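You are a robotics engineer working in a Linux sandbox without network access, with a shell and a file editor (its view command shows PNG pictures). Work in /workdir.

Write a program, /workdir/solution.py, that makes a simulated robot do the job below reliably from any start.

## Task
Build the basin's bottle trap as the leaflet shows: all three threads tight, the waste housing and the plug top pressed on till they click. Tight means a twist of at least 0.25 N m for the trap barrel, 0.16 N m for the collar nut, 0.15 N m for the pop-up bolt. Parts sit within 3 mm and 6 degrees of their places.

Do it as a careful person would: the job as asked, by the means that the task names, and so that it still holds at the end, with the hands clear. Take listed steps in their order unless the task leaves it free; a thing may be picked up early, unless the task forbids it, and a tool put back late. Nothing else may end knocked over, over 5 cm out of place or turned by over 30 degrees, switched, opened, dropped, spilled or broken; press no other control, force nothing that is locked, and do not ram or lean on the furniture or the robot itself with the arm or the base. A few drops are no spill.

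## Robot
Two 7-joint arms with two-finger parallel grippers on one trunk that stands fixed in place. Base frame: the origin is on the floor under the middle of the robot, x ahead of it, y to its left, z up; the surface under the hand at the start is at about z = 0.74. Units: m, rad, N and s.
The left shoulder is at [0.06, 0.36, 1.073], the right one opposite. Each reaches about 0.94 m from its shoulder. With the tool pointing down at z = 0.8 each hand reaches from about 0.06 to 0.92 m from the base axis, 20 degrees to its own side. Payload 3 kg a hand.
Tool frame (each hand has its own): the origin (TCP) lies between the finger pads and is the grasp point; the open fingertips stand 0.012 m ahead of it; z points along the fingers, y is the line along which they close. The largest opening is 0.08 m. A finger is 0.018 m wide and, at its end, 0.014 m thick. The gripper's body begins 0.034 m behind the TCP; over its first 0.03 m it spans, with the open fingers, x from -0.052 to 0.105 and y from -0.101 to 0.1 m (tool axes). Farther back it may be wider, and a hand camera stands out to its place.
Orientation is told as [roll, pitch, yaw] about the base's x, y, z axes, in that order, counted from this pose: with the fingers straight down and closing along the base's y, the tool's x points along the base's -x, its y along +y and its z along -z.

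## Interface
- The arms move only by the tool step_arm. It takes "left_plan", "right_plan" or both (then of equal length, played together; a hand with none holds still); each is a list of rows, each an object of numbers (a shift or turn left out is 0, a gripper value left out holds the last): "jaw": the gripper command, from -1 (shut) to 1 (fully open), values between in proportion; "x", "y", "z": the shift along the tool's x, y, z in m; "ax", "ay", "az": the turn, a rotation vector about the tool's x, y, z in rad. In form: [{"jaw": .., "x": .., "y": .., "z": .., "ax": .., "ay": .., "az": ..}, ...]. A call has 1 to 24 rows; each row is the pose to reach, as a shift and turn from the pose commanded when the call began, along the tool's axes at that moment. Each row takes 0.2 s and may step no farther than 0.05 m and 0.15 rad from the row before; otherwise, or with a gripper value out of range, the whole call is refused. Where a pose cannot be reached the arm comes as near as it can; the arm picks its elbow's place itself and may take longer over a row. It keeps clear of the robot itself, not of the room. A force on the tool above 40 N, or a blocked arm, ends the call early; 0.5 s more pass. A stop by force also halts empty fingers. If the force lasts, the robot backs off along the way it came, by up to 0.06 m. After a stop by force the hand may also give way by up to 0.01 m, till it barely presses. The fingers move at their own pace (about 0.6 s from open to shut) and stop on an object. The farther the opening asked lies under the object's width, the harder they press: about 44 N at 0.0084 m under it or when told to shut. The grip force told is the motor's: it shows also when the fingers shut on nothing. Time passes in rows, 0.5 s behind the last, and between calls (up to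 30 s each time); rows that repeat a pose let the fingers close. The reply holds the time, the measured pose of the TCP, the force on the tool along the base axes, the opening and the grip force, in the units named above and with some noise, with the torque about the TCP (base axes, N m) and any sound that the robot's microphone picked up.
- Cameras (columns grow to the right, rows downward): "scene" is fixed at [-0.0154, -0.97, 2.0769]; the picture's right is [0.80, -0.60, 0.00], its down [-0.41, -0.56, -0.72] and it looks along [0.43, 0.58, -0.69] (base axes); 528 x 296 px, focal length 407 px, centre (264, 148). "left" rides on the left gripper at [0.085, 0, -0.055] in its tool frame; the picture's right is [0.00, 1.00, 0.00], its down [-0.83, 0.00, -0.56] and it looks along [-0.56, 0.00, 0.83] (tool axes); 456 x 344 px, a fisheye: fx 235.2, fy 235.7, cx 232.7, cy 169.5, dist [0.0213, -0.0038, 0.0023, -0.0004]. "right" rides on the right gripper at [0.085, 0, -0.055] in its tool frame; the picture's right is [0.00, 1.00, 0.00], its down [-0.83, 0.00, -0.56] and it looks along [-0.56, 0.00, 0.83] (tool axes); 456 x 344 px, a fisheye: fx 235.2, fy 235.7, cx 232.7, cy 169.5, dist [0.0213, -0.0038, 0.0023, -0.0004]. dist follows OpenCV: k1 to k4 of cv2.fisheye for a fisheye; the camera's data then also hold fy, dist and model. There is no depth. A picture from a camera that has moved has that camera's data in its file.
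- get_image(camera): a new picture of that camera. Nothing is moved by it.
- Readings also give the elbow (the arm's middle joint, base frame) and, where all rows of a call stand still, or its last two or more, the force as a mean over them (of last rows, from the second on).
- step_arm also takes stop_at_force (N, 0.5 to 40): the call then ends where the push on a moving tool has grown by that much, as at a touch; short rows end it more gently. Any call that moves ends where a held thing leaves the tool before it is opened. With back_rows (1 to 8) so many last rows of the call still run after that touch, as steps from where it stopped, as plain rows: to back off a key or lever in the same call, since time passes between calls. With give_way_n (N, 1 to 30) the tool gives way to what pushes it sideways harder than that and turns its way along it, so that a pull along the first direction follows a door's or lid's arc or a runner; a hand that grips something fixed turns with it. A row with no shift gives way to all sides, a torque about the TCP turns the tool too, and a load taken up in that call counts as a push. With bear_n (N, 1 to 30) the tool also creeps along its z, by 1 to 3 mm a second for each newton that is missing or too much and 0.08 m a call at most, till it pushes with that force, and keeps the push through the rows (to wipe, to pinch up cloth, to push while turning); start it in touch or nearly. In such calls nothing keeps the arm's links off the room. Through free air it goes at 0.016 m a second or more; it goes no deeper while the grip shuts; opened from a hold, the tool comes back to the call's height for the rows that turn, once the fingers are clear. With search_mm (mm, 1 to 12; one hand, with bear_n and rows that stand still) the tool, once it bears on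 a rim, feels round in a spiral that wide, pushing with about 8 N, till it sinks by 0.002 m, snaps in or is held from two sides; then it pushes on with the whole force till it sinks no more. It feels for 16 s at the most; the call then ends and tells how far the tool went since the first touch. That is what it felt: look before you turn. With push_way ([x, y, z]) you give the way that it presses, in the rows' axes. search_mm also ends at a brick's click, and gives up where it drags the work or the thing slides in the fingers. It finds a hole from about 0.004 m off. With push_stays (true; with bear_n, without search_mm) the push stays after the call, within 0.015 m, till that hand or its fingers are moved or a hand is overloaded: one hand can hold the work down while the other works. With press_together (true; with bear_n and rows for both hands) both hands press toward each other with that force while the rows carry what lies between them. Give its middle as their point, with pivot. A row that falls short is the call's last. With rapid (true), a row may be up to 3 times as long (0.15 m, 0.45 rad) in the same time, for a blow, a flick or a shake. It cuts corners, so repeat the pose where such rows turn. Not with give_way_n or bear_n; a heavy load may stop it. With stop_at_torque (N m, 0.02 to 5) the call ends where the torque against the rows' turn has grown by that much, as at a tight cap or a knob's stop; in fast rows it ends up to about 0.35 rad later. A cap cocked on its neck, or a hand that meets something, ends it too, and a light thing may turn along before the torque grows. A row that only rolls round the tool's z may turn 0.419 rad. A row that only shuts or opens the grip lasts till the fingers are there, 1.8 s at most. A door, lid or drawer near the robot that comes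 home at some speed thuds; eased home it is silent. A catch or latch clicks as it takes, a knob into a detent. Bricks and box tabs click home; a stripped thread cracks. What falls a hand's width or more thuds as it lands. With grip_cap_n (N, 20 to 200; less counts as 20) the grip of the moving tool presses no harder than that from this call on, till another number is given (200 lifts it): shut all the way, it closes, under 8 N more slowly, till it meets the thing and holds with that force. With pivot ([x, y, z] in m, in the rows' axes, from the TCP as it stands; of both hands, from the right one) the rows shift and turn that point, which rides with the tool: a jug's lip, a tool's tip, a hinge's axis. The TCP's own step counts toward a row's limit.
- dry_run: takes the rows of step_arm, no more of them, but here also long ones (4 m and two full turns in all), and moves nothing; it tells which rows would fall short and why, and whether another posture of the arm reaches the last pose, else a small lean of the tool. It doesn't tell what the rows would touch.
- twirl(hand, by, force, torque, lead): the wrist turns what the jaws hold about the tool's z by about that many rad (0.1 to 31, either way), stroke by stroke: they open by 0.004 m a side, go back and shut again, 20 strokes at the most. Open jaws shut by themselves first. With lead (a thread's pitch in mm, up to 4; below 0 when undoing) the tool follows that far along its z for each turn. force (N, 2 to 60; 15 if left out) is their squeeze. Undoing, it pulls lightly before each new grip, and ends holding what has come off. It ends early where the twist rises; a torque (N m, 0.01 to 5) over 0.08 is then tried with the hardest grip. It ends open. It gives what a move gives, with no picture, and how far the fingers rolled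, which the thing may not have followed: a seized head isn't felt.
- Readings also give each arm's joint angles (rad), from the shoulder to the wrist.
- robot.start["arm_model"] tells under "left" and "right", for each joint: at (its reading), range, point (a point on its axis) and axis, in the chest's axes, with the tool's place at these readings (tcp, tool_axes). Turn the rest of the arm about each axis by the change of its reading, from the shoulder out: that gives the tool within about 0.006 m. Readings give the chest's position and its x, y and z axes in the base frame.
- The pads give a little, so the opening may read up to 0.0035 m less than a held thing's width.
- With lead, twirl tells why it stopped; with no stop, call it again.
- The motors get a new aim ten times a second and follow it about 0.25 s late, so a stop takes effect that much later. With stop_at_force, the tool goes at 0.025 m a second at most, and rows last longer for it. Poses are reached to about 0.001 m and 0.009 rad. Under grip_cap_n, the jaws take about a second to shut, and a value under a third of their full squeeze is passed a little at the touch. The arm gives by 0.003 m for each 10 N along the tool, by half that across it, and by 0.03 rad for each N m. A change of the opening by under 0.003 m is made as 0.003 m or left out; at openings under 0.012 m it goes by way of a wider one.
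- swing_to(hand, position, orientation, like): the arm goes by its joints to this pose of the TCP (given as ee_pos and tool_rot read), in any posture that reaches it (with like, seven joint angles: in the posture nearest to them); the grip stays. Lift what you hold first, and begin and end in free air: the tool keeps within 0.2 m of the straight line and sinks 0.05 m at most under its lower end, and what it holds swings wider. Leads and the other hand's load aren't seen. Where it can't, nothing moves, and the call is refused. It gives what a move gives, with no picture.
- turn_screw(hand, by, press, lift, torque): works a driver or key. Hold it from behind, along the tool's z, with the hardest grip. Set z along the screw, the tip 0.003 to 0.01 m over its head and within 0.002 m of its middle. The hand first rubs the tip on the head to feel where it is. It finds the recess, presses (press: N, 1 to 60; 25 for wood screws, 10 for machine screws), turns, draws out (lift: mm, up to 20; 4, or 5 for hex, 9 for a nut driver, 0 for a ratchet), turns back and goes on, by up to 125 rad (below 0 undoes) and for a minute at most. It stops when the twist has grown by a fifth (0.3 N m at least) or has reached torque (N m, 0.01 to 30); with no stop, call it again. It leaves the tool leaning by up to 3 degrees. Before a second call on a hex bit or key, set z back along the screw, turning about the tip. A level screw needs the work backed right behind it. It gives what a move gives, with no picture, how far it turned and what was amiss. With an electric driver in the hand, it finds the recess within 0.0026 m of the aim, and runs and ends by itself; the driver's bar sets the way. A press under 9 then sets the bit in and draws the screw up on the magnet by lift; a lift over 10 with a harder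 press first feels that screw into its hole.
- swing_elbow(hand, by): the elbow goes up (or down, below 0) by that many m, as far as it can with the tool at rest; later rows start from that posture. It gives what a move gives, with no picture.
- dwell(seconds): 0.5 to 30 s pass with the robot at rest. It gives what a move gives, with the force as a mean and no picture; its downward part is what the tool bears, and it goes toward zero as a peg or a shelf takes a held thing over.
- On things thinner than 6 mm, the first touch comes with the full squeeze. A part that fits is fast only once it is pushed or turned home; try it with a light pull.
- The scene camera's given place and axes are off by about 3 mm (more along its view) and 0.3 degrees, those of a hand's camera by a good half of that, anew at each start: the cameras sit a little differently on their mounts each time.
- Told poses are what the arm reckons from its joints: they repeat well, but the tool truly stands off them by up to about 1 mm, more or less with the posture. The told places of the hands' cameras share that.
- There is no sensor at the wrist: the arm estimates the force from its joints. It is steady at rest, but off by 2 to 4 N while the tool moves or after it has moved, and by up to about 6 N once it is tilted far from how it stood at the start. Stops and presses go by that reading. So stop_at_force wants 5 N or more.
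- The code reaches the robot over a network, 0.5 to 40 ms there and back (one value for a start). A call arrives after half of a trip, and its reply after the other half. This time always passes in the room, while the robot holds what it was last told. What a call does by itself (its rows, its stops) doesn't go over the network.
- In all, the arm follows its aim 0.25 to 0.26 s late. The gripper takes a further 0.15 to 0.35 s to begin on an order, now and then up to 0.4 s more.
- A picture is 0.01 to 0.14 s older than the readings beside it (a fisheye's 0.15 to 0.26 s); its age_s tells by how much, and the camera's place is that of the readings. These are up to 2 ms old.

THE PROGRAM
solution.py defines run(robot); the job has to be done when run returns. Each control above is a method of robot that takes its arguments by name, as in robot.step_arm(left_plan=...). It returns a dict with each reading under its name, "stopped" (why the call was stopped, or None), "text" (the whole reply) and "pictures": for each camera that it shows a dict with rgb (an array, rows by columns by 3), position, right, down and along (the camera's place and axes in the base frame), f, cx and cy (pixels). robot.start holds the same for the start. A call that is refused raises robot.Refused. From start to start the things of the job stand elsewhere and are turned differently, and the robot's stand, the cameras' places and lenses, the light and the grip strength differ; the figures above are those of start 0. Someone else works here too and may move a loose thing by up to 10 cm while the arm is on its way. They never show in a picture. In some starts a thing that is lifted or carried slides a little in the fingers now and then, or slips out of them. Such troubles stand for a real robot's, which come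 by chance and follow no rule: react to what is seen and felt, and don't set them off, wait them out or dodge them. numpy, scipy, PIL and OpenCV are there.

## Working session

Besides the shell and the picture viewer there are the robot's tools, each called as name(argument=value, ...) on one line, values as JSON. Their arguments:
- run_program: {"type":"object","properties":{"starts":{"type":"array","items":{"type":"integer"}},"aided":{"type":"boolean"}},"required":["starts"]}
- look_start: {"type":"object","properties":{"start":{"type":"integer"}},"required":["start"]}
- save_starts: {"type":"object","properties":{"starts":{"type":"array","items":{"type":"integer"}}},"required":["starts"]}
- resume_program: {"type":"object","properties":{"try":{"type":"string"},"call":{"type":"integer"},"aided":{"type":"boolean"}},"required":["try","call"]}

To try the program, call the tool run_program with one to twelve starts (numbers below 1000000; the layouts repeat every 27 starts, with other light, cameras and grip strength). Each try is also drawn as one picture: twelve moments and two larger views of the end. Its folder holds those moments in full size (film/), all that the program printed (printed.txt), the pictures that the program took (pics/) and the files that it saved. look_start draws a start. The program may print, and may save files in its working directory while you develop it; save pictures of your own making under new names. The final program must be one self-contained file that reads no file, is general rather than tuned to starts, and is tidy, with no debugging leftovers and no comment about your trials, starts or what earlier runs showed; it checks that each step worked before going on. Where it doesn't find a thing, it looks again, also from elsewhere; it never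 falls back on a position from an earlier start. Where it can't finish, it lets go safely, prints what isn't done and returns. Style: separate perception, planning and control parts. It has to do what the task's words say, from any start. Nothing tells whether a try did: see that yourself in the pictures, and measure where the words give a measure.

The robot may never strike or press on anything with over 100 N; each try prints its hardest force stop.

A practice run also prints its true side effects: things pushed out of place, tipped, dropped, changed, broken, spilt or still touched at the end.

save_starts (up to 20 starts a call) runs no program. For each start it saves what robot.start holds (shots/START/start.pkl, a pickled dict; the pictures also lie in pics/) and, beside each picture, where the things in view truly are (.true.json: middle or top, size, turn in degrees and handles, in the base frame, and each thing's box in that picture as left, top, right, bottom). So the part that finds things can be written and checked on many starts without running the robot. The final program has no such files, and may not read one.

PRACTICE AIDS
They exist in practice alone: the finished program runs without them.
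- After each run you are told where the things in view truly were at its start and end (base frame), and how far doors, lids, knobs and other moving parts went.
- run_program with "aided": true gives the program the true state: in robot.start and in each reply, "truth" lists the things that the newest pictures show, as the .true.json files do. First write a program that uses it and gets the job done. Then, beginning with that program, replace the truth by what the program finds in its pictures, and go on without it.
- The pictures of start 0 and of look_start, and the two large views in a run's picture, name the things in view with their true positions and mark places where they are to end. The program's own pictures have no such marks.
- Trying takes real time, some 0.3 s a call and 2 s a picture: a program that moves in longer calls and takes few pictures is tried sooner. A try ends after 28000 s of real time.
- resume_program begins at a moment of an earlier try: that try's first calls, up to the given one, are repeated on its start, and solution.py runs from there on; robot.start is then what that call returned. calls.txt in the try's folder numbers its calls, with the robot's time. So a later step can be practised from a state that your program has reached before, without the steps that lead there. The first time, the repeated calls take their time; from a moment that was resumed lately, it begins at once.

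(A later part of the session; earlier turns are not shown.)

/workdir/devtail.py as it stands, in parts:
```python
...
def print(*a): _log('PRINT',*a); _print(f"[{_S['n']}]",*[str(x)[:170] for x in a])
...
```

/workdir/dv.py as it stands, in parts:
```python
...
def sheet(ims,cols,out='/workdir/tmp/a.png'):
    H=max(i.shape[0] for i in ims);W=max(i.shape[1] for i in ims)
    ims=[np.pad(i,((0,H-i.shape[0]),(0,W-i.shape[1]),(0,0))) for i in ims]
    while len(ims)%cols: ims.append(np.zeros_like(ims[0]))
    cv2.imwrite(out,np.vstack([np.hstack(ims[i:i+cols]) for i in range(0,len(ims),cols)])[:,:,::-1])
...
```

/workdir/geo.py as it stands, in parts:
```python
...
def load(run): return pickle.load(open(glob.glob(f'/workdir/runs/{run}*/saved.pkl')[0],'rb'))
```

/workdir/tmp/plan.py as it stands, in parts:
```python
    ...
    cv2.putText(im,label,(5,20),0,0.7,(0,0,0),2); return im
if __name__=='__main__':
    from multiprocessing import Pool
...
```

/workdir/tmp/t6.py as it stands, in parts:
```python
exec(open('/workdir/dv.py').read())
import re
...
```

run_program(starts=[407,408,409,410,411,413,414,415,418,421,423,424], aided=false)

```text
start 407: the program ran to its end; ended at 1341 s after 872 calls; force stops 0; side effects: none; picture: runs/063_start407/film.png
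truly, at the start (base frame, m): hair sieve middle [0.666, -0.069, 0.777], turned 59.0 degrees; base seal middle [0.672, 0.105, 0.759], turned -90.0 degrees; dip tube middle [0.797, 0.175, 0.797], turned 73.0 degrees; tube washer middle [0.817, -0.04, 0.751], turned 170.0 degrees; waste gasket middle [0.672, -0.255, 0.76], turned -90.0 degrees; strainer flange middle [0.771, -0.279, 0.757], turned 0.0 degrees; trap barrel middle [0.608, 0.266, 0.768], turned -28.0 degrees; collar nut middle [0.604, -0.402, 0.755], turned -91.0 degrees; waste housing middle [0.811, 0.096, 0.769], turned 107.0 degrees; pop-up bolt middle [0.723, -0.374, 0.759], turned 70.0 degrees; plug top middle [0.849, -0.385, 0.758], turned -70.0 degrees; trap base middle [0.74, -0.03, 0.776], turned -90.0 degrees; grey draining board middle [0.74, -0.03, 0.755], turned -90.0 degrees
truly, at the end (base frame, m): base seal middle [0.74, -0.03, 0.792], turned 17.0 degrees; dip tube middle [0.739, -0.031, 0.859], turned -156.0 degrees; waste gasket middle [0.739, -0.03, 0.933], turned -117.0 degrees; strainer flange middle [0.739, -0.03, 0.931], turned -28.0 degrees; trap barrel middle [0.734, -0.014, 0.831], turned 109.0 degrees; collar nut middle [0.74, -0.03, 0.867], turned 107.0 degrees; waste housing middle [0.739, -0.031, 0.913], turned 80.0 degrees; pop-up bolt middle [0.739, -0.031, 0.941], turned -49.0 degrees; plug top middle [0.739, -0.031, 0.971], turned -65.0 degrees
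No view from there: the left hand has no free way
The barrel is tight with a twist of 0.44 N m
The nut is tight with a twist of 0.35 N m
The bolt is tight with a twist of 0.25 N m
The trap is built

start 408: the program ran to its end; ended at 1436 s after 950 calls; force stops 0; side effects: none; picture: runs/063_start408/film.png
truly, at the start (base frame, m): hair sieve middle [0.63, 0.068, 0.777], turned 12.0 degrees; base seal middle [0.672, 0.205, 0.759], turned -90.0 degrees; dip tube middle [0.837, 0.353, 0.797], turned -118.0 degrees; tube washer middle [0.712, 0.263, 0.751], turned -17.0 degrees; waste gasket middle [0.672, -0.155, 0.76], turned -90.0 degrees; strainer flange middle [0.754, -0.098, 0.757], turned 95.0 degrees; trap barrel middle [0.818, 0.174, 0.772], turned -21.0 degrees; collar nut middle [0.814, -0.185, 0.758], turned -60.0 degrees; waste housing middle [0.819, 0.081, 0.769], turned -91.0 degrees; pop-up bolt middle [0.623, -0.294, 0.759], turned 65.0 degrees; plug top middle [0.79, -0.272, 0.758], turned 103.0 degrees; trap base middle [0.74, 0.07, 0.776], turned -90.0 degrees; grey draining board middle [0.74, 0.07, 0.755], turned -90.0 degrees
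truly, at the end (base frame, m): base seal middle [0.74, 0.069, 0.792], turned 179.0 degrees; dip tube middle [0.74, 0.069, 0.859], turned -50.0 degrees; waste gasket middle [0.74, 0.069, 0.933], turned -34.0 degrees; strainer flange middle [0.741, 0.069, 0.931], turned -150.0 degrees; trap barrel middle [0.733, 0.054, 0.831], turned -116.0 degrees; collar nut middle [0.741, 0.069, 0.867], turned -7.0 degrees; waste housing middle [0.74, 0.069, 0.913], turned -51.0 degrees; pop-up bolt middle [0.74, 0.069, 0.941], turned -3.0 degrees; plug top middle [0.74, 0.069, 0.971], turned 155.0 degrees
The barrel is tight with a twist of 0.46 N m
While fitting the washer: the left arm fell short of its aim
The nut is tight with a twist of 0.27 N m
The bolt is tight with a twist of 0.23 N m
The trap is built

start 409: the program ran to its end; ended at 1661 s after 1090 calls; force stops 0; side effects: none; picture: runs/063_start409/film.png
truly, at the start (base frame, m): hair sieve middle [0.729, 0.323, 0.777], turned -135.0 degrees; base seal middle [0.672, 0.105, 0.759], turned -90.0 degrees; dip tube middle [0.726, 0.04, 0.797], turned -122.0 degrees; tube washer middle [0.864, 0.28, 0.751], turned 57.0 degrees; waste gasket middle [0.672, -0.255, 0.76], turned -90.0 degrees; strainer flange middle [0.794, -0.293, 0.757], turned 2.0 degrees; trap barrel middle [0.758, 0.206, 0.772], turned 98.0 degrees; collar nut middle [0.725, -0.156, 0.758], turned 46.0 degrees; waste housing middle [0.802, 0.053, 0.769], turned 167.0 degrees; pop-up bolt middle [0.889, -0.323, 0.751], turned -120.0 degrees; plug top middle [0.749, -0.388, 0.758], turned -79.0 degrees; trap base middle [0.74, -0.03, 0.776], turned -90.0 degrees; grey draining board middle [0.74, -0.03, 0.755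], turned -90.0 degrees
truly, at the end (base frame, m): base seal middle [0.74, -0.03, 0.792], turned -14.0 degrees; dip tube middle [0.74, -0.031, 0.859], turned -81.0 degrees; waste gasket middle [0.741, -0.031, 0.933], turned -91.0 degrees; strainer flange middle [0.74, -0.031, 0.931], turned -26.0 degrees; trap barrel middle [0.738, -0.013, 0.831], turned 98.0 degrees; collar nut middle [0.741, -0.03, 0.867], turned 151.0 degrees; waste housing middle [0.74, -0.031, 0.913], turned 140.0 degrees; pop-up bolt middle [0.74, -0.031, 0.941], turned -27.0 degrees; plug top middle [0.74, -0.031, 0.971], turned -72.0 degrees
The barrel is tight with a twist of 0.40 N m
While fitting the washer: the washer does not sit right on the trap
While fitting the washer: the washer does not sit right on the trap
The nut is tight with a twist of 0.28 N m
While fitting the gasket: stopped in row 5 (right hand): the held thing left the tool; the commanded pose is now the measured one
The bolt is tight with a twist of 0.20 N m
The trap is built

start 410: the program ran to its end; ended at 1233 s after 793 calls; force stops 0; side effects: none; picture: runs/063_start410/film.png
truly, at the start (base frame, m): hair sieve middle [0.83, -0.01, 0.777], turned -53.0 degrees; base seal middle [0.672, 0.105, 0.759], turned -90.0 degrees; dip tube middle [0.76, 0.171, 0.797], turned -177.0 degrees; tube washer middle [0.843, 0.23, 0.751], turned 159.0 degrees; waste gasket middle [0.672, -0.255, 0.76], turned -90.0 degrees; strainer flange middle [0.804, -0.334, 0.757], turned -164.0 degrees; trap barrel middle [0.634, 0.254, 0.772], turned 113.0 degrees; collar nut middle [0.672, -0.165, 0.758], turned -90.0 degrees; waste housing middle [0.792, -0.13, 0.769], turned 118.0 degrees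; pop-up bolt middle [0.738, -0.258, 0.759], turned 30.0 degrees; plug top middle [0.633, -0.082, 0.758], turned 86.0 degrees; trap base middle [0.74, -0.03, 0.776], turned -90.0 degrees; grey draining board middle [0.74, -0.03, 0.755], turned -90.0 degrees
truly, at the end (base frame, m): base seal middle [0.74, -0.029, 0.792], turned -4.0 degrees; dip tube middle [0.741, -0.029, 0.859], turned -132.0 degrees; waste gasket middle [0.741, -0.029, 0.933], turned -113.0 degrees; strainer flange middle [0.741, -0.029, 0.931], turned 172.0 degrees; trap barrel middle [0.736, -0.013, 0.831], turned 106.0 degrees; collar nut middle [0.741, -0.029, 0.867], turned 5.0 degrees; waste housing middle [0.741, -0.029, 0.913], turned 95.0 degrees; pop-up bolt middle [0.741, -0.029, 0.941], turned 108.0 degrees; plug top middle [0.741, -0.029, 0.971], turned 86.0 degrees
The barrel is tight with a twist of 0.36 N m
The nut is tight with a twist of 0.27 N m
The bolt is tight with a twist of 0.23 N m
The trap is built

start 411: the program ran to its end; ended at 1445 s after 927 calls; force stops 0; side effects: none; picture: runs/063_start411/film.png
truly, at the start (base frame, m): hair sieve middle [0.867, 0.201, 0.777], turned 169.0 degrees; base seal middle [0.672, 0.105, 0.759], turned -90.0 degrees; dip tube middle [0.719, 0.224, 0.797], turned -17.0 degrees; tube washer middle [0.613, -0.002, 0.751], turned 123.0 degrees; waste gasket middle [0.672, -0.255, 0.76], turned -90.0 degrees; strainer flange middle [0.802, -0.255, 0.757], turned -90.0 degrees; trap barrel middle [0.648, 0.322, 0.772], turned -1.0 degrees; collar nut middle [0.695, -0.163, 0.758], turned -132.0 degrees; waste housing middle [0.615, -0.082, 0.769], turned 79.0 degrees; pop-up bolt middle [0.817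, -0.422, 0.751], turned -153.0 degrees; plug top middle [0.772, -0.409, 0.756], turned -102.0 degrees; trap base middle [0.74, -0.03, 0.776], turned -90.0 degrees; grey draining board middle [0.74, -0.03, 0.755], turned -90.0 degrees
truly, at the end (base frame, m): base seal middle [0.741, -0.03, 0.792], turned 22.0 degrees; dip tube middle [0.741, -0.029, 0.859], turned 111.0 degrees; waste gasket middle [0.741, -0.029, 0.933], turned -104.0 degrees; strainer flange middle [0.741, -0.029, 0.931], turned -104.0 degrees; trap barrel middle [0.738, -0.012, 0.831], turned 101.0 degrees; collar nut middle [0.741, -0.029, 0.867], turned 32.0 degrees; waste housing middle [0.741, -0.029, 0.913], turned 62.0 degrees; pop-up bolt middle [0.741, -0.029, 0.941], turned -65.0 degrees; plug top middle [0.741, -0.029, 0.971], turned -73.0 degrees
The barrel is tight with a twist of 0.52 N m
While fitting the washer: the washer does not sit right on the trap
While fitting the washer: the left hand has shut to 0.0000 m, not to 0.0048 m
While fitting the nut: the right hand has shut to 0.0000 m, not to 0.0500 m
The nut is tight with a twist of 0.30 N m
The bolt is tight with a twist of 0.21 N m
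The trap is built

start 413: the program ran to its end; ended at 1449 s after 959 calls; force stops 0; side effects: none; picture: runs/063_start413/film.png
truly, at the start (base frame, m): hair sieve middle [0.738, 0.355, 0.774], turned -29.0 degrees; base seal middle [0.672, 0.105, 0.759], turned -90.0 degrees; dip tube middle [0.841, 0.181, 0.797], turned 174.0 degrees; tube washer middle [0.872, 0.235, 0.75], turned 95.0 degrees; waste gasket middle [0.672, -0.255, 0.76], turned -90.0 degrees; strainer flange middle [0.628, -0.379, 0.757], turned -4.0 degrees; trap barrel middle [0.724, 0.199, 0.772], turned 176.0 degrees; collar nut middle [0.735, -0.177, 0.758], turned 104.0 degrees; waste housing middle [0.821, -0.082, 0.769], turned 72.0 degrees; pop-up bolt middle [0.74, -0.089, 0.759], turned -37.0 degrees; plug top middle [0.656, -0.078, 0.758], turned -23.0 degrees; trap base middle [0.74, -0.03, 0.776], turned -90.0 degrees; grey draining board middle [0.74, -0.03, 0.755], turned -90.0 degrees
truly, at the end (base frame, m): base seal middle [0.74, -0.029, 0.792], turned -105.0 degrees; dip tube middle [0.74, -0.029, 0.859], turned 143.0 degrees; waste gasket middle [0.74, -0.029, 0.933], turned -118.0 degrees; strainer flange middle [0.74, -0.028, 0.931], turned -31.0 degrees; trap barrel middle [0.737, -0.012, 0.831], turned 102.0 degrees; collar nut middle [0.741, -0.029, 0.867], turned 92.0 degrees; waste housing middle [0.74, -0.029, 0.913], turned 44.0 degrees; pop-up bolt middle [0.74, -0.029, 0.941], turned -66.0 degrees; plug top middle [0.74, -0.029, 0.971], turned -28.0 degrees
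The barrel is tight with a twist of 0.39 N m
The nut is tight with a twist of 0.25 N m
The bolt is tight with a twist of 0.20 N m
The trap is built

start 414: the program ran to its end; ended at 1417 s after 921 calls; force stops 0; side effects: none; picture: runs/063_start414/film.png
truly, at the start (base frame, m): hair sieve middle [0.883, 0.32, 0.773], turned 166.0 degrees; base seal middle [0.672, 0.105, 0.759], turned -90.0 degrees; dip tube middle [0.767, 0.247, 0.797], turned -178.0 degrees; tube washer middle [0.684, 0.196, 0.751], turned 15.0 degrees; waste gasket middle [0.672, -0.255, 0.76], turned -90.0 degrees; strainer flange middle [0.802, -0.255, 0.757], turned -90.0 degrees; trap barrel middle [0.636, 0.297, 0.771], turned -165.0 degrees; collar nut middle [0.73, -0.187, 0.758], turned 88.0 degrees; waste housing middle [0.618, -0.057, 0.769], turned -24.0 degrees; pop-up bolt middle [0.802, -0.037, 0.759], turned 45.0 degrees; plug top middle [0.748, -0.388, 0.758], turned 163.0 degrees; trap base middle [0.74, -0.03, 0.776], turned -90.0 degrees; grey draining board middle [0.74, -0.03, 0.755], turned -90.0 degrees
truly, at the end (base frame, m): base seal middle [0.739, -0.029, 0.792], turned -64.0 degrees; dip tube middle [0.739, -0.03, 0.859], turned 132.0 degrees; waste gasket middle [0.739, -0.031, 0.933], turned -111.0 degrees; strainer flange middle [0.739, -0.03, 0.931], turned -114.0 degrees; trap barrel middle [0.736, -0.013, 0.831], turned 104.0 degrees; collar nut middle [0.74, -0.03, 0.867], turned 78.0 degrees; waste housing middle [0.739, -0.03, 0.913], turned -47.0 degrees; pop-up bolt middle [0.739, -0.03, 0.941], turned 146.0 degrees; plug top middle [0.739, -0.03, 0.971], turned 160.0 degrees
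The barrel is tight with a twist of 0.43 N m
The nut is tight with a twist of 0.22 N m
The bolt is tight with a twist of 0.23 N m
The trap is built

start 415: the program ran to its end; ended at 1346 s after 884 calls; force stops 0; side effects: none; picture: runs/063_start415/film.png
truly, at the start (base frame, m): hair sieve middle [0.636, 0.022, 0.777], turned -179.0 degrees; base seal middle [0.672, 0.105, 0.759], turned -90.0 degrees; dip tube middle [0.806, 0.067, 0.797], turned -88.0 degrees; tube washer middle [0.837, 0.336, 0.751], turned -126.0 degrees; waste gasket middle [0.672, -0.255, 0.76], turned -90.0 degrees; strainer flange middle [0.823, -0.225, 0.757], turned -114.0 degrees; trap barrel middle [0.838, 0.203, 0.772], turned -169.0 degrees; collar nut middle [0.602, -0.144, 0.756], turned -90.0 degrees; waste housing middle [0.746, -0.139, 0.769], turned -73.0 degrees; pop-up bolt middle [0.721, -0.392, 0.759], turned 69.0 degrees; plug top middle [0.829, -0.412, 0.755], turned -179.0 degrees; trap base middle [0.74, -0.03, 0.776], turned -90.0 degrees; grey draining board middle [0.74, -0.03, 0.755], turned -90.0 degrees
truly, at the end (base frame, m): base seal middle [0.741, -0.029, 0.792], turned -115.0 degrees; dip tube middle [0.741, -0.028, 0.859], turned -148.0 degrees; waste gasket middle [0.741, -0.029, 0.933], turned -114.0 degrees; strainer flange middle [0.741, -0.029, 0.931], turned -137.0 degrees; trap barrel middle [0.739, -0.012, 0.831], turned 95.0 degrees; collar nut middle [0.741, -0.029, 0.867], turned -134.0 degrees; waste housing middle [0.741, -0.028, 0.913], turned -94.0 degrees; pop-up bolt middle [0.741, -0.028, 0.941], turned -41.0 degrees; plug top middle [0.741, -0.028, 0.971], turned -154.0 degrees
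The barrel is tight with a twist of 0.34 N m
The nut is tight with a twist of 0.29 N m
The bolt is tight with a twist of 0.22 N m
The trap is built

start 418: the program ran to its end; ended at 1319 s after 855 calls; force stops 0; side effects: none; picture: runs/063_start418/film.png
truly, at the start (base frame, m): hair sieve middle [0.769, 0.139, 0.777], turned 150.0 degrees; base seal middle [0.672, 0.105, 0.759], turned -90.0 degrees; dip tube middle [0.761, 0.253, 0.797], turned 14.0 degrees; tube washer middle [0.815, -0.049, 0.751], turned 123.0 degrees; waste gasket middle [0.672, -0.255, 0.76], turned -90.0 degrees; strainer flange middle [0.821, -0.273, 0.757], turned -4.0 degrees; trap barrel middle [0.618, 0.03, 0.77], turned 167.0 degrees; collar nut middle [0.633, -0.121, 0.758], turned -132.0 degrees; waste housing middle [0.728, -0.142, 0.769], turned 138.0 degrees; pop-up bolt middle [0.734, -0.28, 0.759], turned 123.0 degrees; plug top middle [0.812, -0.379, 0.758], turned 116.0 degrees; trap base middle [0.74, -0.03, 0.776], turned -90.0 degrees; grey draining board middle [0.74, -0.03, 0.755], turned -90.0 degrees
truly, at the end (base frame, m): base seal middle [0.739, -0.029, 0.792], turned -81.0 degrees; dip tube middle [0.739, -0.03, 0.859], turned 101.0 degrees; waste gasket middle [0.739, -0.031, 0.933], turned -113.0 degrees; strainer flange middle [0.739, -0.03, 0.931], turned -31.0 degrees; trap barrel middle [0.736, -0.013, 0.831], turned 101.0 degrees; collar nut middle [0.739, -0.03, 0.867], turned -25.0 degrees; waste housing middle [0.739, -0.03, 0.913], turned 113.0 degrees; pop-up bolt middle [0.739, -0.03, 0.941], turned 175.0 degrees; plug top middle [0.739, -0.03, 0.971], turned 116.0 degrees
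The barrel is tight with a twist of 0.40 N m
The nut is tight with a twist of 0.40 N m
The bolt is tight with a twist of 0.20 N m
The trap is built

start 421: the program ran to its end; ended at 1512 s after 1004 calls; force stops 0; side effects: none; picture: runs/063_start421/film.png
truly, at the start (base frame, m): hair sieve middle [0.746, 0.216, 0.777], turned -50.0 degrees; base seal middle [0.672, 0.105, 0.759], turned -90.0 degrees; dip tube middle [0.73, 0.039, 0.797], turned 155.0 degrees; tube washer middle [0.614, 0.132, 0.751], turned -80.0 degrees; waste gasket middle [0.672, -0.255, 0.76], turned -90.0 degrees; strainer flange middle [0.797, -0.122, 0.757], turned 73.0 degrees; trap barrel middle [0.736, 0.345, 0.769], turned -146.0 degrees; collar nut middle [0.672, -0.165, 0.758], turned -90.0 degrees; waste housing middle [0.66, -0.053, 0.769], turned 84.0 degrees; pop-up bolt middle [0.768, -0.19, 0.759], turned -120.0 degrees; plug top middle [0.767, -0.304, 0.758], turned -14.0 degrees; trap base middle [0.74, -0.03, 0.776], turned -90.0 degrees; grey draining board middle [0.74, -0.03, 0.755], turned -90.0 degrees
truly, at the end (base frame, m): base seal middle [0.741, -0.029, 0.792], turned -44.0 degrees; dip tube middle [0.741, -0.029, 0.859], turned 139.0 degrees; waste gasket middle [0.74, -0.029, 0.933], turned -115.0 degrees; strainer flange middle [0.74, -0.028, 0.931], turned 45.0 degrees; trap barrel middle [0.735, -0.013, 0.831], turned 108.0 degrees; collar nut middle [0.741, -0.029, 0.867], turned -79.0 degrees; waste housing middle [0.741, -0.029, 0.913], turned 58.0 degrees; pop-up bolt middle [0.741, -0.029, 0.941], turned -98.0 degrees; plug top middle [0.741, -0.029, 0.971], turned -13.0 degrees
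The barrel is tight with a twist of 0.35 N m
While fitting the washer: the washer does not sit right on the trap
The nut is tight with a twist of 0.29 N m
The bolt is tight with a twist of 0.22 N m
While fitting the plug: the plug is not where it was
The trap is built

start 423: the program ran to its end; ended at 1384 s after 909 calls; force stops 0; side effects: none; picture: runs/063_start423/film.png
truly, at the start (base frame, m): hair sieve middle [0.632, 0.028, 0.777], turned -145.0 degrees; base seal middle [0.672, 0.105, 0.759], turned -90.0 degrees; dip tube middle [0.827, 0.15, 0.797], turned 58.0 degrees; tube washer middle [0.74, 0.157, 0.751], turned -114.0 degrees; waste gasket middle [0.672, -0.255, 0.76], turned -90.0 degrees; strainer flange middle [0.63, -0.082, 0.757], turned -64.0 degrees; trap barrel middle [0.671, 0.296, 0.772], turned 149.0 degrees; collar nut middle [0.803, 0.061, 0.758], turned 60.0 degrees; waste housing middle [0.805, -0.12, 0.769], turned 146.0 degrees; pop-up bolt middle [0.735, -0.186, 0.759], turned 65.0 degrees; plug top middle [0.778, -0.356, 0.758], turned -100.0 degrees; trap base middle [0.74, -0.03, 0.776], turned -90.0 degrees; grey draining board middle [0.74, -0.03, 0.755], turned -90.0 degrees
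truly, at the end (base frame, m): base seal middle [0.741, -0.03, 0.792], turned -65.0 degrees; dip tube middle [0.741, -0.03, 0.859], turned 132.0 degrees; waste gasket middle [0.741, -0.03, 0.933], turned -107.0 degrees; strainer flange middle [0.741, -0.03, 0.931], turned -83.0 degrees; trap barrel middle [0.737, -0.013, 0.831], turned 101.0 degrees; collar nut middle [0.741, -0.03, 0.867], turned 93.0 degrees; waste housing middle [0.741, -0.03, 0.913], turned 129.0 degrees; pop-up bolt middle [0.741, -0.03, 0.941], turned 169.0 degrees; plug top middle [0.741, -0.03, 0.971], turned -72.0 degrees
No view from there: the left hand has no free way
The barrel is tight with a twist of 0.43 N m
While fitting the tube: stopped in row 6 (left hand): the held thing left the tool; the commanded pose is now the measured one
The nut is tight with a twist of 0.32 N m
The bolt is tight with a twist of 0.22 N m
The trap is built

start 424: the program ran to its end; ended at 1276 s after 850 calls; force stops 0; side effects: none; picture: runs/063_start424/film.png
truly, at the start (base frame, m): hair sieve middle [0.675, -0.004, 0.777], turned -121.0 degrees; base seal middle [0.722, 0.205, 0.759], turned -90.0 degrees; dip tube middle [0.905, 0.265, 0.797], turned -159.0 degrees; tube washer middle [0.862, 0.42, 0.751], turned 21.0 degrees; waste gasket middle [0.722, -0.155, 0.76], turned -90.0 degrees; strainer flange middle [0.794, -0.136, 0.757], turned 2.0 degrees; trap barrel middle [0.717, 0.31, 0.772], turned -173.0 degrees; collar nut middle [0.752, -0.017, 0.758], turned 148.0 degrees; waste housing middle [0.67, 0.096, 0.769], turned 105.0 degrees; pop-up bolt middle [0.86, -0.155, 0.759], turned 58.0 degrees; plug top middle [0.851, -0.294, 0.758], turned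 -123.0 degrees
truly, at the end (base frame, m): base seal middle [0.79, 0.07, 0.792], turned 160.0 degrees; dip tube middle [0.791, 0.07, 0.859], turned -52.0 degrees; waste gasket middle [0.791, 0.07, 0.933], turned -113.0 degrees; strainer flange middle [0.791, 0.07, 0.931], turned -26.0 degrees; trap barrel middle [0.783, 0.054, 0.831], turned -116.0 degrees; collar nut middle [0.791, 0.07, 0.867], turned -76.0 degrees; waste housing middle [0.791, 0.07, 0.913], turned 79.0 degrees; pop-up bolt middle [0.791, 0.07, 0.941], turned -167.0 degrees; plug top middle [0.791, 0.07, 0.971], turned -111.0 degrees
The barrel is tight with a twist of 0.46 N m
The nut is tight with a twist of 0.26 N m
The bolt is tight with a twist of 0.27 N m
The trap is built
```

```bash
cd /workdir && ls runs/063_start411 runs/063_start411/film && ls runs/063_start411/pics | wc -l && cat runs/063_start411/printed.txt && head -5 runs/063_start411/calls.txt && cat lg.sh
```

```text
runs/063_start411:
calls.txt
film
film.png
pics
printed.txt
solution.py

runs/063_start411/film:
00_0s.png
01_41s.png
02_104s.png
03_146s.png
04_232s.png
05_325s.png
06_508s.png
07_703s.png
08_915s.png
09_1071s.png
10_1253s.png
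11_1445s.png
324
The barrel is tight with a twist of 0.52 N m
While fitting the washer: the washer does not sit right on the trap
While fitting the washer: the left hand has shut to 0.0000 m, not to 0.0048 m
While fitting the nut: the right hand has shut to 0.0000 m, not to 0.0500 m
The nut is tight with a twist of 0.30 N m
The bolt is tight with a twist of 0.21 N m
The trap is built
1 0.1 s dry_run
2 2.4 s step_arm
3 2.5 s dry_run
4 5.0 s step_arm
5 5.3 s get_image
#!/bin/bash
# lg.sh run from to [width]
awk -v a=$2 -v b=$3 '$1>=a && $1<=b || $1!~/^[0-9]+$/' /workdir/runs/$1/log.txt | sed -E 's/ +/ /g; s/\(v[0-9 v]+\)//; s/ \. / /' | cut -c1-${4:-190}
```

View /workdir/runs/063_start411/film.png

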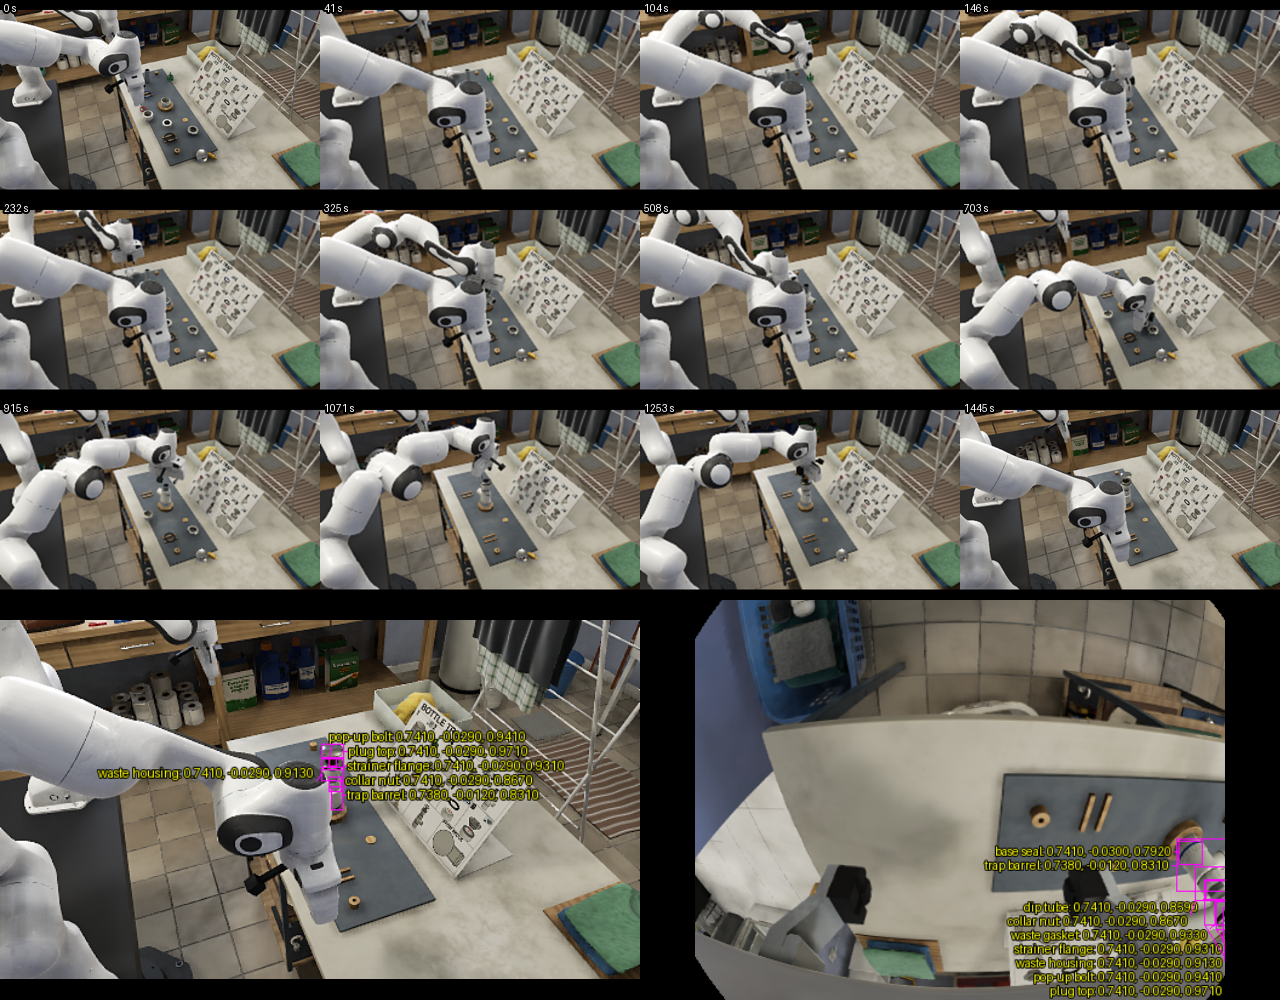

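```bash
cd /workdir && ls runs/063_start411/pics | head -12; cat runs/063_start411/pics/$(ls runs/063_start411/pics | grep json | sed -n 20p); echo; awk '{print $4}' runs/063_start411/calls.txt | sort | uniq -c; cat dv.py
```

```text
000_left.json
000_left.png
000_right.json
000_right.png
000_scene.json
000_scene.png
005_right.json
005_right.png
009_right.json
009_right.png
012_right.json
012_right.png
{"position": [0.9059, 0.2022, 0.9823], "right": [0.0056, -1.0, 0.007], "down": [-0.9513, -0.0032, 0.3083], "along": [-0.3083, -0.0084, -0.9513], "f": 235.2, "cx": 232.7, "cy": 169.5, "fy": 235.7, "dist": [0.0213, -0.0038, 0.0023, -0.0004], "model": "fisheye", "age_s": 0.236}
    153 dry_run
      3 dwell
    159 get_image
    607 step_arm
      5 swing_to
import glob,pickle,numpy as np,cv2
def build(upto='99'):
    return ''.join(open(f).read() for f in sorted(glob.glob('/workdir/src/*.py')) if f.split('/')[-1][:2]<=upto)
exec(compile(build(),'built','exec'))
TN={'hair sieve':'sieve','base seal':'seal','dip tube':'tube','tube washer':'washer','waste gasket':'gasket','strainer flange':'flange','trap barrel':'barrel','collar nut':'nut','waste housing':'housing','pop-up bolt':'bolt','plug top':'plug','trap base':'base','grey draining board':'holder'}
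def rpy2R(r): return Rotation.from_euler('xyz',r).as_matrix()@np.diag([-1.,1,-1])
def tpose(t):
    n=TN[t['name']]; s=SHAPES[n]; c=np.array(t['centre']); y=np.radians(t['yaw'])
    if n=='holder': return Pose([c[0],c[1],BOARD_Z])
    if t['tilt']>60:
        a=heading(y-np.pi/2)*(-1 if n=='bolt' else 1); ti=np.radians(t['tilt']); a=a*np.sin(ti)+Z*np.cos(ti); R=axes_from(a,heading(y))
    else: R=axes_from(Z,heading(y))
    off=s.middle+(0.0175*X if n=='barrel' else 0)
    P=Pose(c-R@off,R)
    if t['tilt']==0 and abs(P.t[2]-BOARD_Z)<0.0012: P.t[2]=BOARD_Z
    return P
def loadrun(run):
    S=pickle.load(open(f'/workdir/runs/{run}/saved.pkl','rb')); mounts={h:Pose() for h in HANDS}; out=[]
    for s in S:
        h=s['cam']
        if h=='scene': continue
        r=s['read']; v=View(s['pic'],h,Pose(r[h+'_ee_pos'],rpy2R(r[h+'_tool_rot'])),r[h+'_width'],mounts)
        v.name=s['name']; v.rgb=s['pic']['rgb']; v.raw={TN[t['name']]:t for t in (s['truth'] or []) if t['name'] in TN}; v.truth={k:tpose(t) for k,t in v.raw.items()}; out.append(v)
    return out
def draw(v,things,sc=3,crop=None,mask=False,label=''):
    im=np.ascontiguousarray(v.rgb).copy()
    if mask: im[v.open_to<1]=(im[v.open_to<1]*0.7+np.array([60,0,60])).astype(np.uint8)
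    im=cv2.resize(im,None,fx=sc,fy=sc,interpolation=cv2.INTER_CUBIC)
    for n,p in things.items():
        c=Contour(v,n,p,things.items())
        for q,w in zip(c.pixels,c.weights):
            cv2.circle(im,tuple(np.rint(((q+0.5)*sc-0.5)*16).astype(int)),16,(255,0,0) if w>0.4 else (255,0,255),-1,cv2.LINE_AA,4)
    if crop is not None:
        c,r=crop; u=((v.project(c)+0.5)*sc).astype(int); r=int(r*sc); im=np.pad(im,((r,r),(r,r),(0,0)))
        u=np.clip(u,0,np.array(im.shape[1::-1])-2*r); im=im[u[1]:u[1]+2*r,u[0]:u[0]+2*r]
    im=np.ascontiguousarray(im[::-1,::-1]); cv2.putText(im,label,(4,16),0,0.55,(255,255,0),2); return im
def sheet(ims,cols,out='/workdir/tmp/a.png'):
    H=max(i.shape[0] for i in ims);W=max(i.shape[1] for i in ims)
    ims=[np.pad(i,((0,H-i.shape[0]),(0,W-i.shape[1]),(0,0))) for i in ims]
    while len(ims)%cols: ims.append(np.zeros_like(ims[0]))
    cv2.imwrite(out,np.vstack([np.hstack(ims[i:i+cols]) for i in range(0,len(ims),cols)])[:,:,::-1])
def load2(run):
    S=pickle.load(open(f'/workdir/runs/{run}/saved.pkl','rb')); V=loadrun(run)
    for k,(s,v) in enumerate(zip(S,V)):
        v.k=k; v.mounts={h:Pose(*p) for h,p in s['mounts'].items()}; v.things={n:Pose(*p) for n,p in s['things'].items()}; v.built=s['built']; v.read=s['read']
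    return V
def wld(v):
    w=World(); w.things=dict(v.things); w.built=list(v.built); w.board=Pose(w.things['holder'].t,turn(Z*(azimuth(w.things['peg'].t-w.things['holder'].t)-np.arctan2(.32,.06)))); return w
def byname(V,*ns): return [next(v for v in V if int(v.name)==n) for n in ns]
def start_of(run):
    return pickle.load(open(sorted(glob.glob(f'/workdir/runs/{run}/state*.pkl'))[0],'rb'))['start']
def fp(x): return f'<{x.t[0]*1000:.1f} {x.t[1]*1000:.1f} {x.t[2]*1000:.1f} t{np.degrees(x.tilt):.1f} x{np.degrees(azimuth(x.R[:,0])):.0f}>'
```

```bash
cd /workdir && sed -n 1,330p src/60_job.py
```

```text
# ======================================================================
# The job
# ======================================================================

# Where each hand stands to look over the table, and the region in which the board is sought.
LOOKOUTS = {"right": ((0.704, -0.06), (0.754, -0.22), (0.704, -0.38)),
            "left": ((0.704, 0.42), (0.754, 0.26), (0.704, 0.10))}
LOOKOUT_Z, LOOKOUT_PITCH = 0.941, 0.316
BOARD_REGION = (np.array([0.6, -0.25]), np.array([0.93, 0.25]))
LIKELY = 0.46


class Scout:
    """Takes the hand cameras to where they see the things, and keeps the world up to date.

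    close_views names the loose parts that need no further look, with the views in which they were seen from close by.
    """

    def __init__(self, hands):
        self.hands, self.rig, self.planner, self.world = hands, hands.rig, hands.planner, hands.world
        self.close_views, self.misses = {}, []

    def look_over_table(self, shift=0 * Z):
        views = []
        for hand, places in LOOKOUTS.items():
            for x, y in places:
                tool = Pose([x, y, LOOKOUT_Z], pointing(np.pi, LOOKOUT_PITCH)).shifted(shift)
                for rise in (0.0, 0.05, 0.1):
                    if np.isfinite(self.planner.costs(self.world, hand, [[tool.shifted(rise * Z)]], 0.08)[0]):
                        self.hands.travel(hand, tool.shifted(rise * Z), 0.08)
                        views.append(self.rig.look(hand))
                        break
        return views

    def look_from_all_sides(self):
        """Views of the board's middle with each hand turned four ways."""
        views = []
        for hand, side in zip(HANDS, (1, -1)):
            for yaw in (1.5, 0.2, -1.1, -2.4):
                place = self.world.board(np.array([0, 0.17 * side, 0.137]))
                self.hands.travel(hand, Pose([min(place[0] - 0.03, 0.72), *place[1:]], pointing(np.pi + side * yaw)))
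                views.append(self.rig.look(hand))
        return views

    def table_bounds(self):
        return self.world.board.t[:2] - BOARD_HALF - 0.1, self.world.board.t[:2] + BOARD_HALF + 0.1

    def survey(self):
        """Finds the board, corrects the cameras' mounts and finds all the parts."""
        world = self.world
        for shift in (0 * Z, 0.04 * Z - 0.06 * X):
            views = self.look_over_table(shift)
            board = find_board(views, *BOARD_REGION)
            if board:
                break
        else:
            raise Setback("the board with the holder is not to be seen")
        world.set_board(board)
        score, base = settle("base", Pose(board.t), best_views(views, board.t, 4), world.others())
        if score > DOUBTFUL:
            world.things["base"] = upright(base).at_height(BOARD_Z)
        for name, place in zip(("seal", "gasket"), RAILS):
            self.seek(name, views, board.t[:2] + place - 0.03, board.t[:2] + place + 0.03)
        calibrate(views + self.look_from_all_sides(), world)
        for name in set(RINGS) & set(world.things):
            world.lay(name, world.things[name])
        for name in RESTS:
            if name not in world.things:
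                self.seek(name, views, *self.table_bounds())
        self.close_views = {name: [] for name in world.loose() if world.stands_plainly(name)}

    def seek(self, name, views, low, high, last=None, least=DOUBTFUL):
        """Searches the views for a part, but not where close looks have twice missed it. Returns whether it's found."""
        def refuted(pose):
            return sum(each == name and pose.gap(missed)[0] < 0.02 for each, missed in self.misses) > 1

        score, pose = search(name, views, self.world, low, high, refuted=refuted)
        if score > least:
            self.world.lay(name, as_before(name, last or self.world.board, pose))
            self.close_views.pop(name, None)
        return score > least

    def look_at(self, point, distance, count=2, views=(), worth=lambda tool: 0.0, **angles):
        """Views of a point from so many different sides, the given views among them. A hand with a load holds still."""
        busy = [hand for hand in HANDS if self.hands.loads[hand]]
        beside = (self.rig.pose(busy[0]), self.rig.width(busy[0])) if busy else None
        options = self.planner.viewpoints(self.world, point, distance, beside, **angles)
        options, views = [option for option in options if option[1] not in busy], list(views)

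        def effort(option):
            cost, hand, tool = option
            sight = unit(point - (tool @ CAMERA).t)
            sameness = sum(max(0.8 - between(sight, unit(point - view.camera.t)), 0) for view in views)
            way, angle = self.rig.pose(hand).gap(tool)
            return cost + way + 0.15 * angle + 0.6 * (not self.hands.at_work[hand]) + 6 * sameness - worth(tool)

        for _ in range(count + 3):
            if not options or len(views) >= count:
                break
            _, hand, tool = min(options, key=effort)
            options = [option for option in options if option[1] != hand or option[2].gap(tool)[1] > 0.3]
            try:
                self.hands.travel(hand, tool, 0.08, alone=not busy)
                views.append(self.rig.look(hand))
            except Setback as setback:
                print(f"No view from there: {setback}")
        return views

    def look_at_load(self, view):
        """A hand's view of its load, and one by the other hand if that has a way there."""
        (name, grasp, _), helper = self.hands.loads[view.hand], other(view.hand)
        self.world.things[name] = view.tool @ grasp.tool.inverse()
        try:
            views = self.look_at(self.world.middle(name), 0.19, 2, [view], pitches=(-18, -34, -50, 90))
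            if self.hands.at_work[helper]:
                self.hands.park(helper)
            return views
        finally:
            del self.world.things[name]

    def check_load(self, view):
        """Takes over how a hand holds its load. Returns how well the view bears that out."""
        name, grasp, _ = self.hands.loads[view.hand]
        score, held = fit_held(name, grasp.tool.inverse(), [view])
        if name in RINGS and score < SURE:
            tipped = fit_slid(name, grasp.tool.inverse(), [view])
            if tipped[0] > 1.3 * score:
                score, held = tipped
        if score > 0.25:
            self.hands.hold_as(view.hand, held)
        return score

    def check_slide(self, view):
        """Like check_load; but where the load seems to have slid, the other hand's camera has to bear that out."""
        name, grasp, _ = self.hands.loads[view.hand]
        held, near = grasp.tool.inverse(), self.check_load(view)
        score, slid = fit_slid(name, held, [view])
        if score > 1.2 * near and (np.array(held.gap(slid)) > (0.002, 0.06)).any():
            views = self.look_at_load(view)
            score, slid = fit_slid(name, held, views)
            if score > max((1.15 if len(views) > 1 else 1.8) * fit_held(name, held, views)[0], 0.25):
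                self.hands.hold_as(view.hand, slid)

    def sees_taker_risen(self, hand, lift):
        """Whether the part of the trap that takes a hand's load has come up with the load by this lift."""
        world, views = self.world, self.look_at_load(self.rig.look(hand))
        load = (self.hands.loads[hand].name, self.hands.load_pose(hand))
        name = STEPS[load[0]].taker
        low, high = (settle(name, each.things[name], views, [*each.others(name), load], AT_HEIGHT, known=True)[0]
                     for each in (world, world.with_trap(lambda pose: pose.shifted(lift * Z))))
        return high > max(low, 0.3)

    def find(self, name, last):
        """Finds a part that is not where it was thought to be: first round its last pose, then all over the table."""
        if last:
            place = last(SHAPES[name].middle)[:2]
            views = self.look_at(np.r_[place, BOARD_Z + 0.03], 0.25, pitches=(0, 18, 34))
            if self.seek(name, views, place - 0.13, place + 0.13, last, LIKELY):
                return
        for shift in (0 * Z, 0.04 * Z - 0.06 * X):
            if self.seek(name, self.look_over_table(shift), *self.table_bounds(), last):
                return
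        raise Setback(f"the {name} is not to be seen")

    def inspect(self, name):
        """Looks closely at a part that does not plainly stand on the board, or that was lost."""
        world, pose, middle = self.world, self.world.things[name], self.world.middle(name)
        if name in self.close_views:
            return
        views = self.look_at(middle, 0.16)
        score, pose = refit(name, pose, views, world) if views else (0.0, pose)
        if score < SURE and views:
            found = search(name, views, world, middle[:2] - 0.025, middle[:2] + 0.025)
            score, pose = max((score, pose), found, key=itemgetter(0))
        if score < DOUBTFUL:
            self.misses.append((name, world.things[name]))
            raise Setback(f"the {name} is not where it was")
        if name in ("barrel", *HOLDS_UPSIDE_DOWN):
            pose = either_way(name, pose, views, world)[1]
        world.lay(name, as_before(name, world.things[name], pose))
        if name == "bolt":
            self.find_bolt_thread()
        self.close_views[name] = views

    def find_bolt_thread(self):
        """Tells the bolt's two ends apart by the ripple of its thread."""
        world, ripples = self.world, np.zeros((0, 2))
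        for distance in (0.075, 0.085, 0.1):
            pose, middle = world.things["bolt"], world.middle("bolt")
            views = self.look_at(middle, distance, 1, pitches=(0, -10, 10), bearings=(0.0, 0.2, 0.4),
                                 worth=lambda tool: -8 * abs(unit((tool @ CAMERA).t - middle) @ pose.axis))
            for view in views:
                score, near = settle("bolt", pose, [view], world.others("bolt"), known=True)
                if score < 0.25:
                    raise Setback("the bolt is not where it was")
                ends = (near, end_for_end("bolt", squared("bolt", near)))
                ripples = np.r_[ripples, [[thread_ripple(end, view) for end in ends]]]
            foot, head = np.nan_to_num(ripples, nan=0.0).max(axis=0, initial=0.0)
            if max(foot, head) > 2.5 * min(foot, head) > 0:
                break
        if head > foot:
            world.things["bolt"] = squared("bolt", end_for_end("bolt", world.things["bolt"]))

    def confirm(self, name, views):
        """Checks that a loose part still rests as it was seen, and takes over its finer pose."""
        before, middle = self.world.things[name], self.world.middle(name)
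        if self.world.is_at_trap(before):
            score, pose = settle(name, before, views, self.world.others(name), AT_HEIGHT, known=True)
        else:
            score, pose = refit(name, before, views, self.world)
            if DOUBTFUL < score < SURE and self.close_views.get(name):
                joint = refit(name, before, self.close_views[name] + views, self.world)
                score, pose = max((score, pose), joint, key=itemgetter(0))
        if score < DOUBTFUL:
            raise Setback(f"the {name} is not where it was")
        self.world.things[name] = pose
        if np.linalg.norm(self.world.middle(name) - middle) > 0.008 or before.gap(pose)[1] > 0.25:
            raise Setback(f"the {name} rests otherwise than was thought")

    def aim_at(self, name, views, screens=()):
        """Takes over the place of a part on the trap, whose height is known. Returns whether the views show it."""
        world = self.world
        score, pose = settle(name, world.things[name], views, [*world.others(name), *screens], AT_HEIGHT, known=True)
        if score > DOUBTFUL:
            world.things[name] = pose
        return score > DOUBTFUL

    def track(self, name, views):
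        """Takes over the pose of a part on the trap, at whatever height. Returns whether the views show it."""
        score, pose = fit_on_trap(name, views, self.world) if views else (0.0, None)
        seen = score > SEEN_ON_TRAP.get(name, DOUBTFUL)
        if seen:
            heights = BOARD_Z + np.array([STEPS[name].seat, STEPS[name].rest])
            errors = np.abs(heights - pose.t[2])
            self.world.things[name] = pose.at_height(heights[errors.argmin()]) if errors.min() < 0.0015 else pose
        return seen

    def track_outlet(self, views):
        """Takes over where the barrel's outlet points."""
        score, pose = fit_on_trap("barrel", views, self.world)
        if score > DOUBTFUL:
            self.world.things["barrel"] = Pose(self.world.things["barrel"].t, upright(pose).R)

    def relocate(self, name, last=None):
        """Finds a part that last had this pose; if that is at the trap or not known, it may sit there."""
        world = self.world
        if not last or world.is_at_trap(last):
            world.things[name] = world.place_for(name, STEPS[name].rest)
            if self.track(name, self.look_at_trap(name, 3)):
                return
        world.things.pop(name, None)
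        self.find(name, last)

    def look_at_trap(self, name, count=2, views=()):
        top = self.world.place_for(name, STEPS[name].rest + SHAPES[name].height).t
        return self.look_at(top, 0.16 if name == "barrel" else 0.13, count, views)

    def sees_on_trap(self, name, views=()):
        """Whether a part sits on the trap, as seen from two sides and in doubt from four."""
        for count in (2, 4):
            views = self.look_at_trap(name, count, views)
            if self.track(name, views) and self.world.is_put_on(name):
                return True
        return False


class Job:
    """The leaflet's steps, each with its checks and its ways out of trouble."""

    def __init__(self, robot):
        self.rig, self.planner, self.world = Rig(robot), Planner(robot.start), World()
        self.hands = Hands(self.rig, self.planner, self.world)
        self.scout = Scout(self.hands)
        self.handled, self.done, self.fastened, self.doubted = None, [], set(), set()

    def build(self):
        self.attempt(self.scout.survey, "finding the parts")
        for name in STEPS:
            if name == "sieve":
                self.clear_ahead()
            self.attempt(partial(self.build_up_to, name), f"fitting the {name}")

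    def build_up_to(self, last):
        """Does the steps up to this part's that are not done, or that have come undone."""
        while last not in self.done:
            name = list(STEPS)[len(self.done)]
            self.install(name)
            self.done.append(name)

    def attempt(self, action, what, tries=12):
        """Does something till it works, setting things right after each setback."""
        self.planner.shunned.clear()
        for k in range(tries):
            try:
                if k:
                    self.recover()
                return action()
            except Setback as setback:
                print(f"While {what}: {setback}")
        raise Setback(f"gave up {what}")

    def free_hands(self):
        """Sets down what the hands carry and draws them back from what they touch."""
        rig, hands = self.rig, self.hands
        for hand in sorted(HANDS, key=lambda hand: (hands.loads[hand] is not None, -rig.pose(hand).axis[2])):
            load = hands.loads[hand]
            if load and rig.holds(hand, load.grasp.width):
                self.raise_load(hand, rig.pose(hand))
                self.set_down(hand)
            elif hands.at_work[hand]:
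                width = load.grasp.opening if load else rig.width(hand)
                gripping = rig.readings[f"{hand}_finger_force"] > 8 and width > 0.002
                near = min(self.planner.hand_room(self.world, [rig.pose(hand)], width)[:2]) < 0.01
                if load or gripping or near:
                    hands.let_go(hand, min(width + 0.009 * gripping, 0.08), 0.04)

    def recover(self):
        """Frees the hands and finds the part that was being handled; after trouble at the trap, checks the trap."""
        world, name = self.world, self.handled
        carried = (self.hands.load_pose(hand) for hand in HANDS if self.hands.loads[hand])
        last = world.things.get(name) or next(carried, None)
        self.free_hands()
        if name in self.fastened:
            self.check_fastened(name)
        elif name:
            world.built = [built for built in world.built if built != name]
            if self.handled:
                self.scout.relocate(name, last)
```

```bash
cd /workdir && cat > tmp/chk.py <<'EOF'
import sys,json,glob,re
exec(open('/workdir/dv.py').read())
from PIL import Image
def views(run):
    out=[]
    for f in sorted(glob.glob(f'/workdir/runs/{run}/pics/*.json'),key=lambda f:int(f.split('/')[-1].split('_')[0])):
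        if 'scene' in f or 'true' in f: continue
        p=json.load(open(f)); h='left' if 'left' in f.split('/')[-1] else 'right'
        R=np.array([p['right'],p['down'],p['along']]).T
        out.append((int(f.split('/')[-1].split('_')[0]),h,np.array(p['position']),R,p,f[:-4]+'png'))
    return out
def proj(v,pt):
    n,h,c,R,p,f=v; q=R.T@(pt-c)
    u,_=cv2.fisheye.projectPoints(q.reshape(1,1,3),np.zeros(3),np.zeros(3),np.array([[p['f'],0,p['cx']],[0,p['fy'],p['cy']],[0,0,1.]]),np.array(p['dist']))
    return u.ravel(),np.linalg.norm(q),np.arccos(q[2]/np.linalg.norm(q))
def crop(v,pt,rad,size=150):
    u,d,a=proj(v,pt); r=int(rad/d*v[4]['f'])+1
    im=np.pad(np.array(Image.open(v[5]).convert('RGB')),((400,400),(400,400),(0,0)))
    x,y=(np.rint(u)+400).astype(int); im=cv2.resize(im[y-r:y+r,x-r:x+r],(size,size),interpolation=cv2.INTER_CUBIC)
    im=np.ascontiguousarray(im[::-1,::-1]); cv2.putText(im,f'{v[0]}',(3,14),0,0.5,(255,255,0),1); return im
if __name__=='__main__':
    run=sys.argv[1]; x,y=map(float,sys.argv[2:4]); a,b=map(int,sys.argv[4:6]); z=float(sys.argv[6])
    pt=np.array([x,y,z]); ims=[]
    for v in views(run):
        if a<=v[0]<=b:
            u,d,an=proj(v,pt)
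            if d<0.22 and an<0.6: ims.append(crop(v,pt,0.045))
    print(len(ims)); sheet(ims,8)
EOF
python tmp/chk.py 063_start411 0.741 -0.029 250 500 0.885
```

```text
31
```

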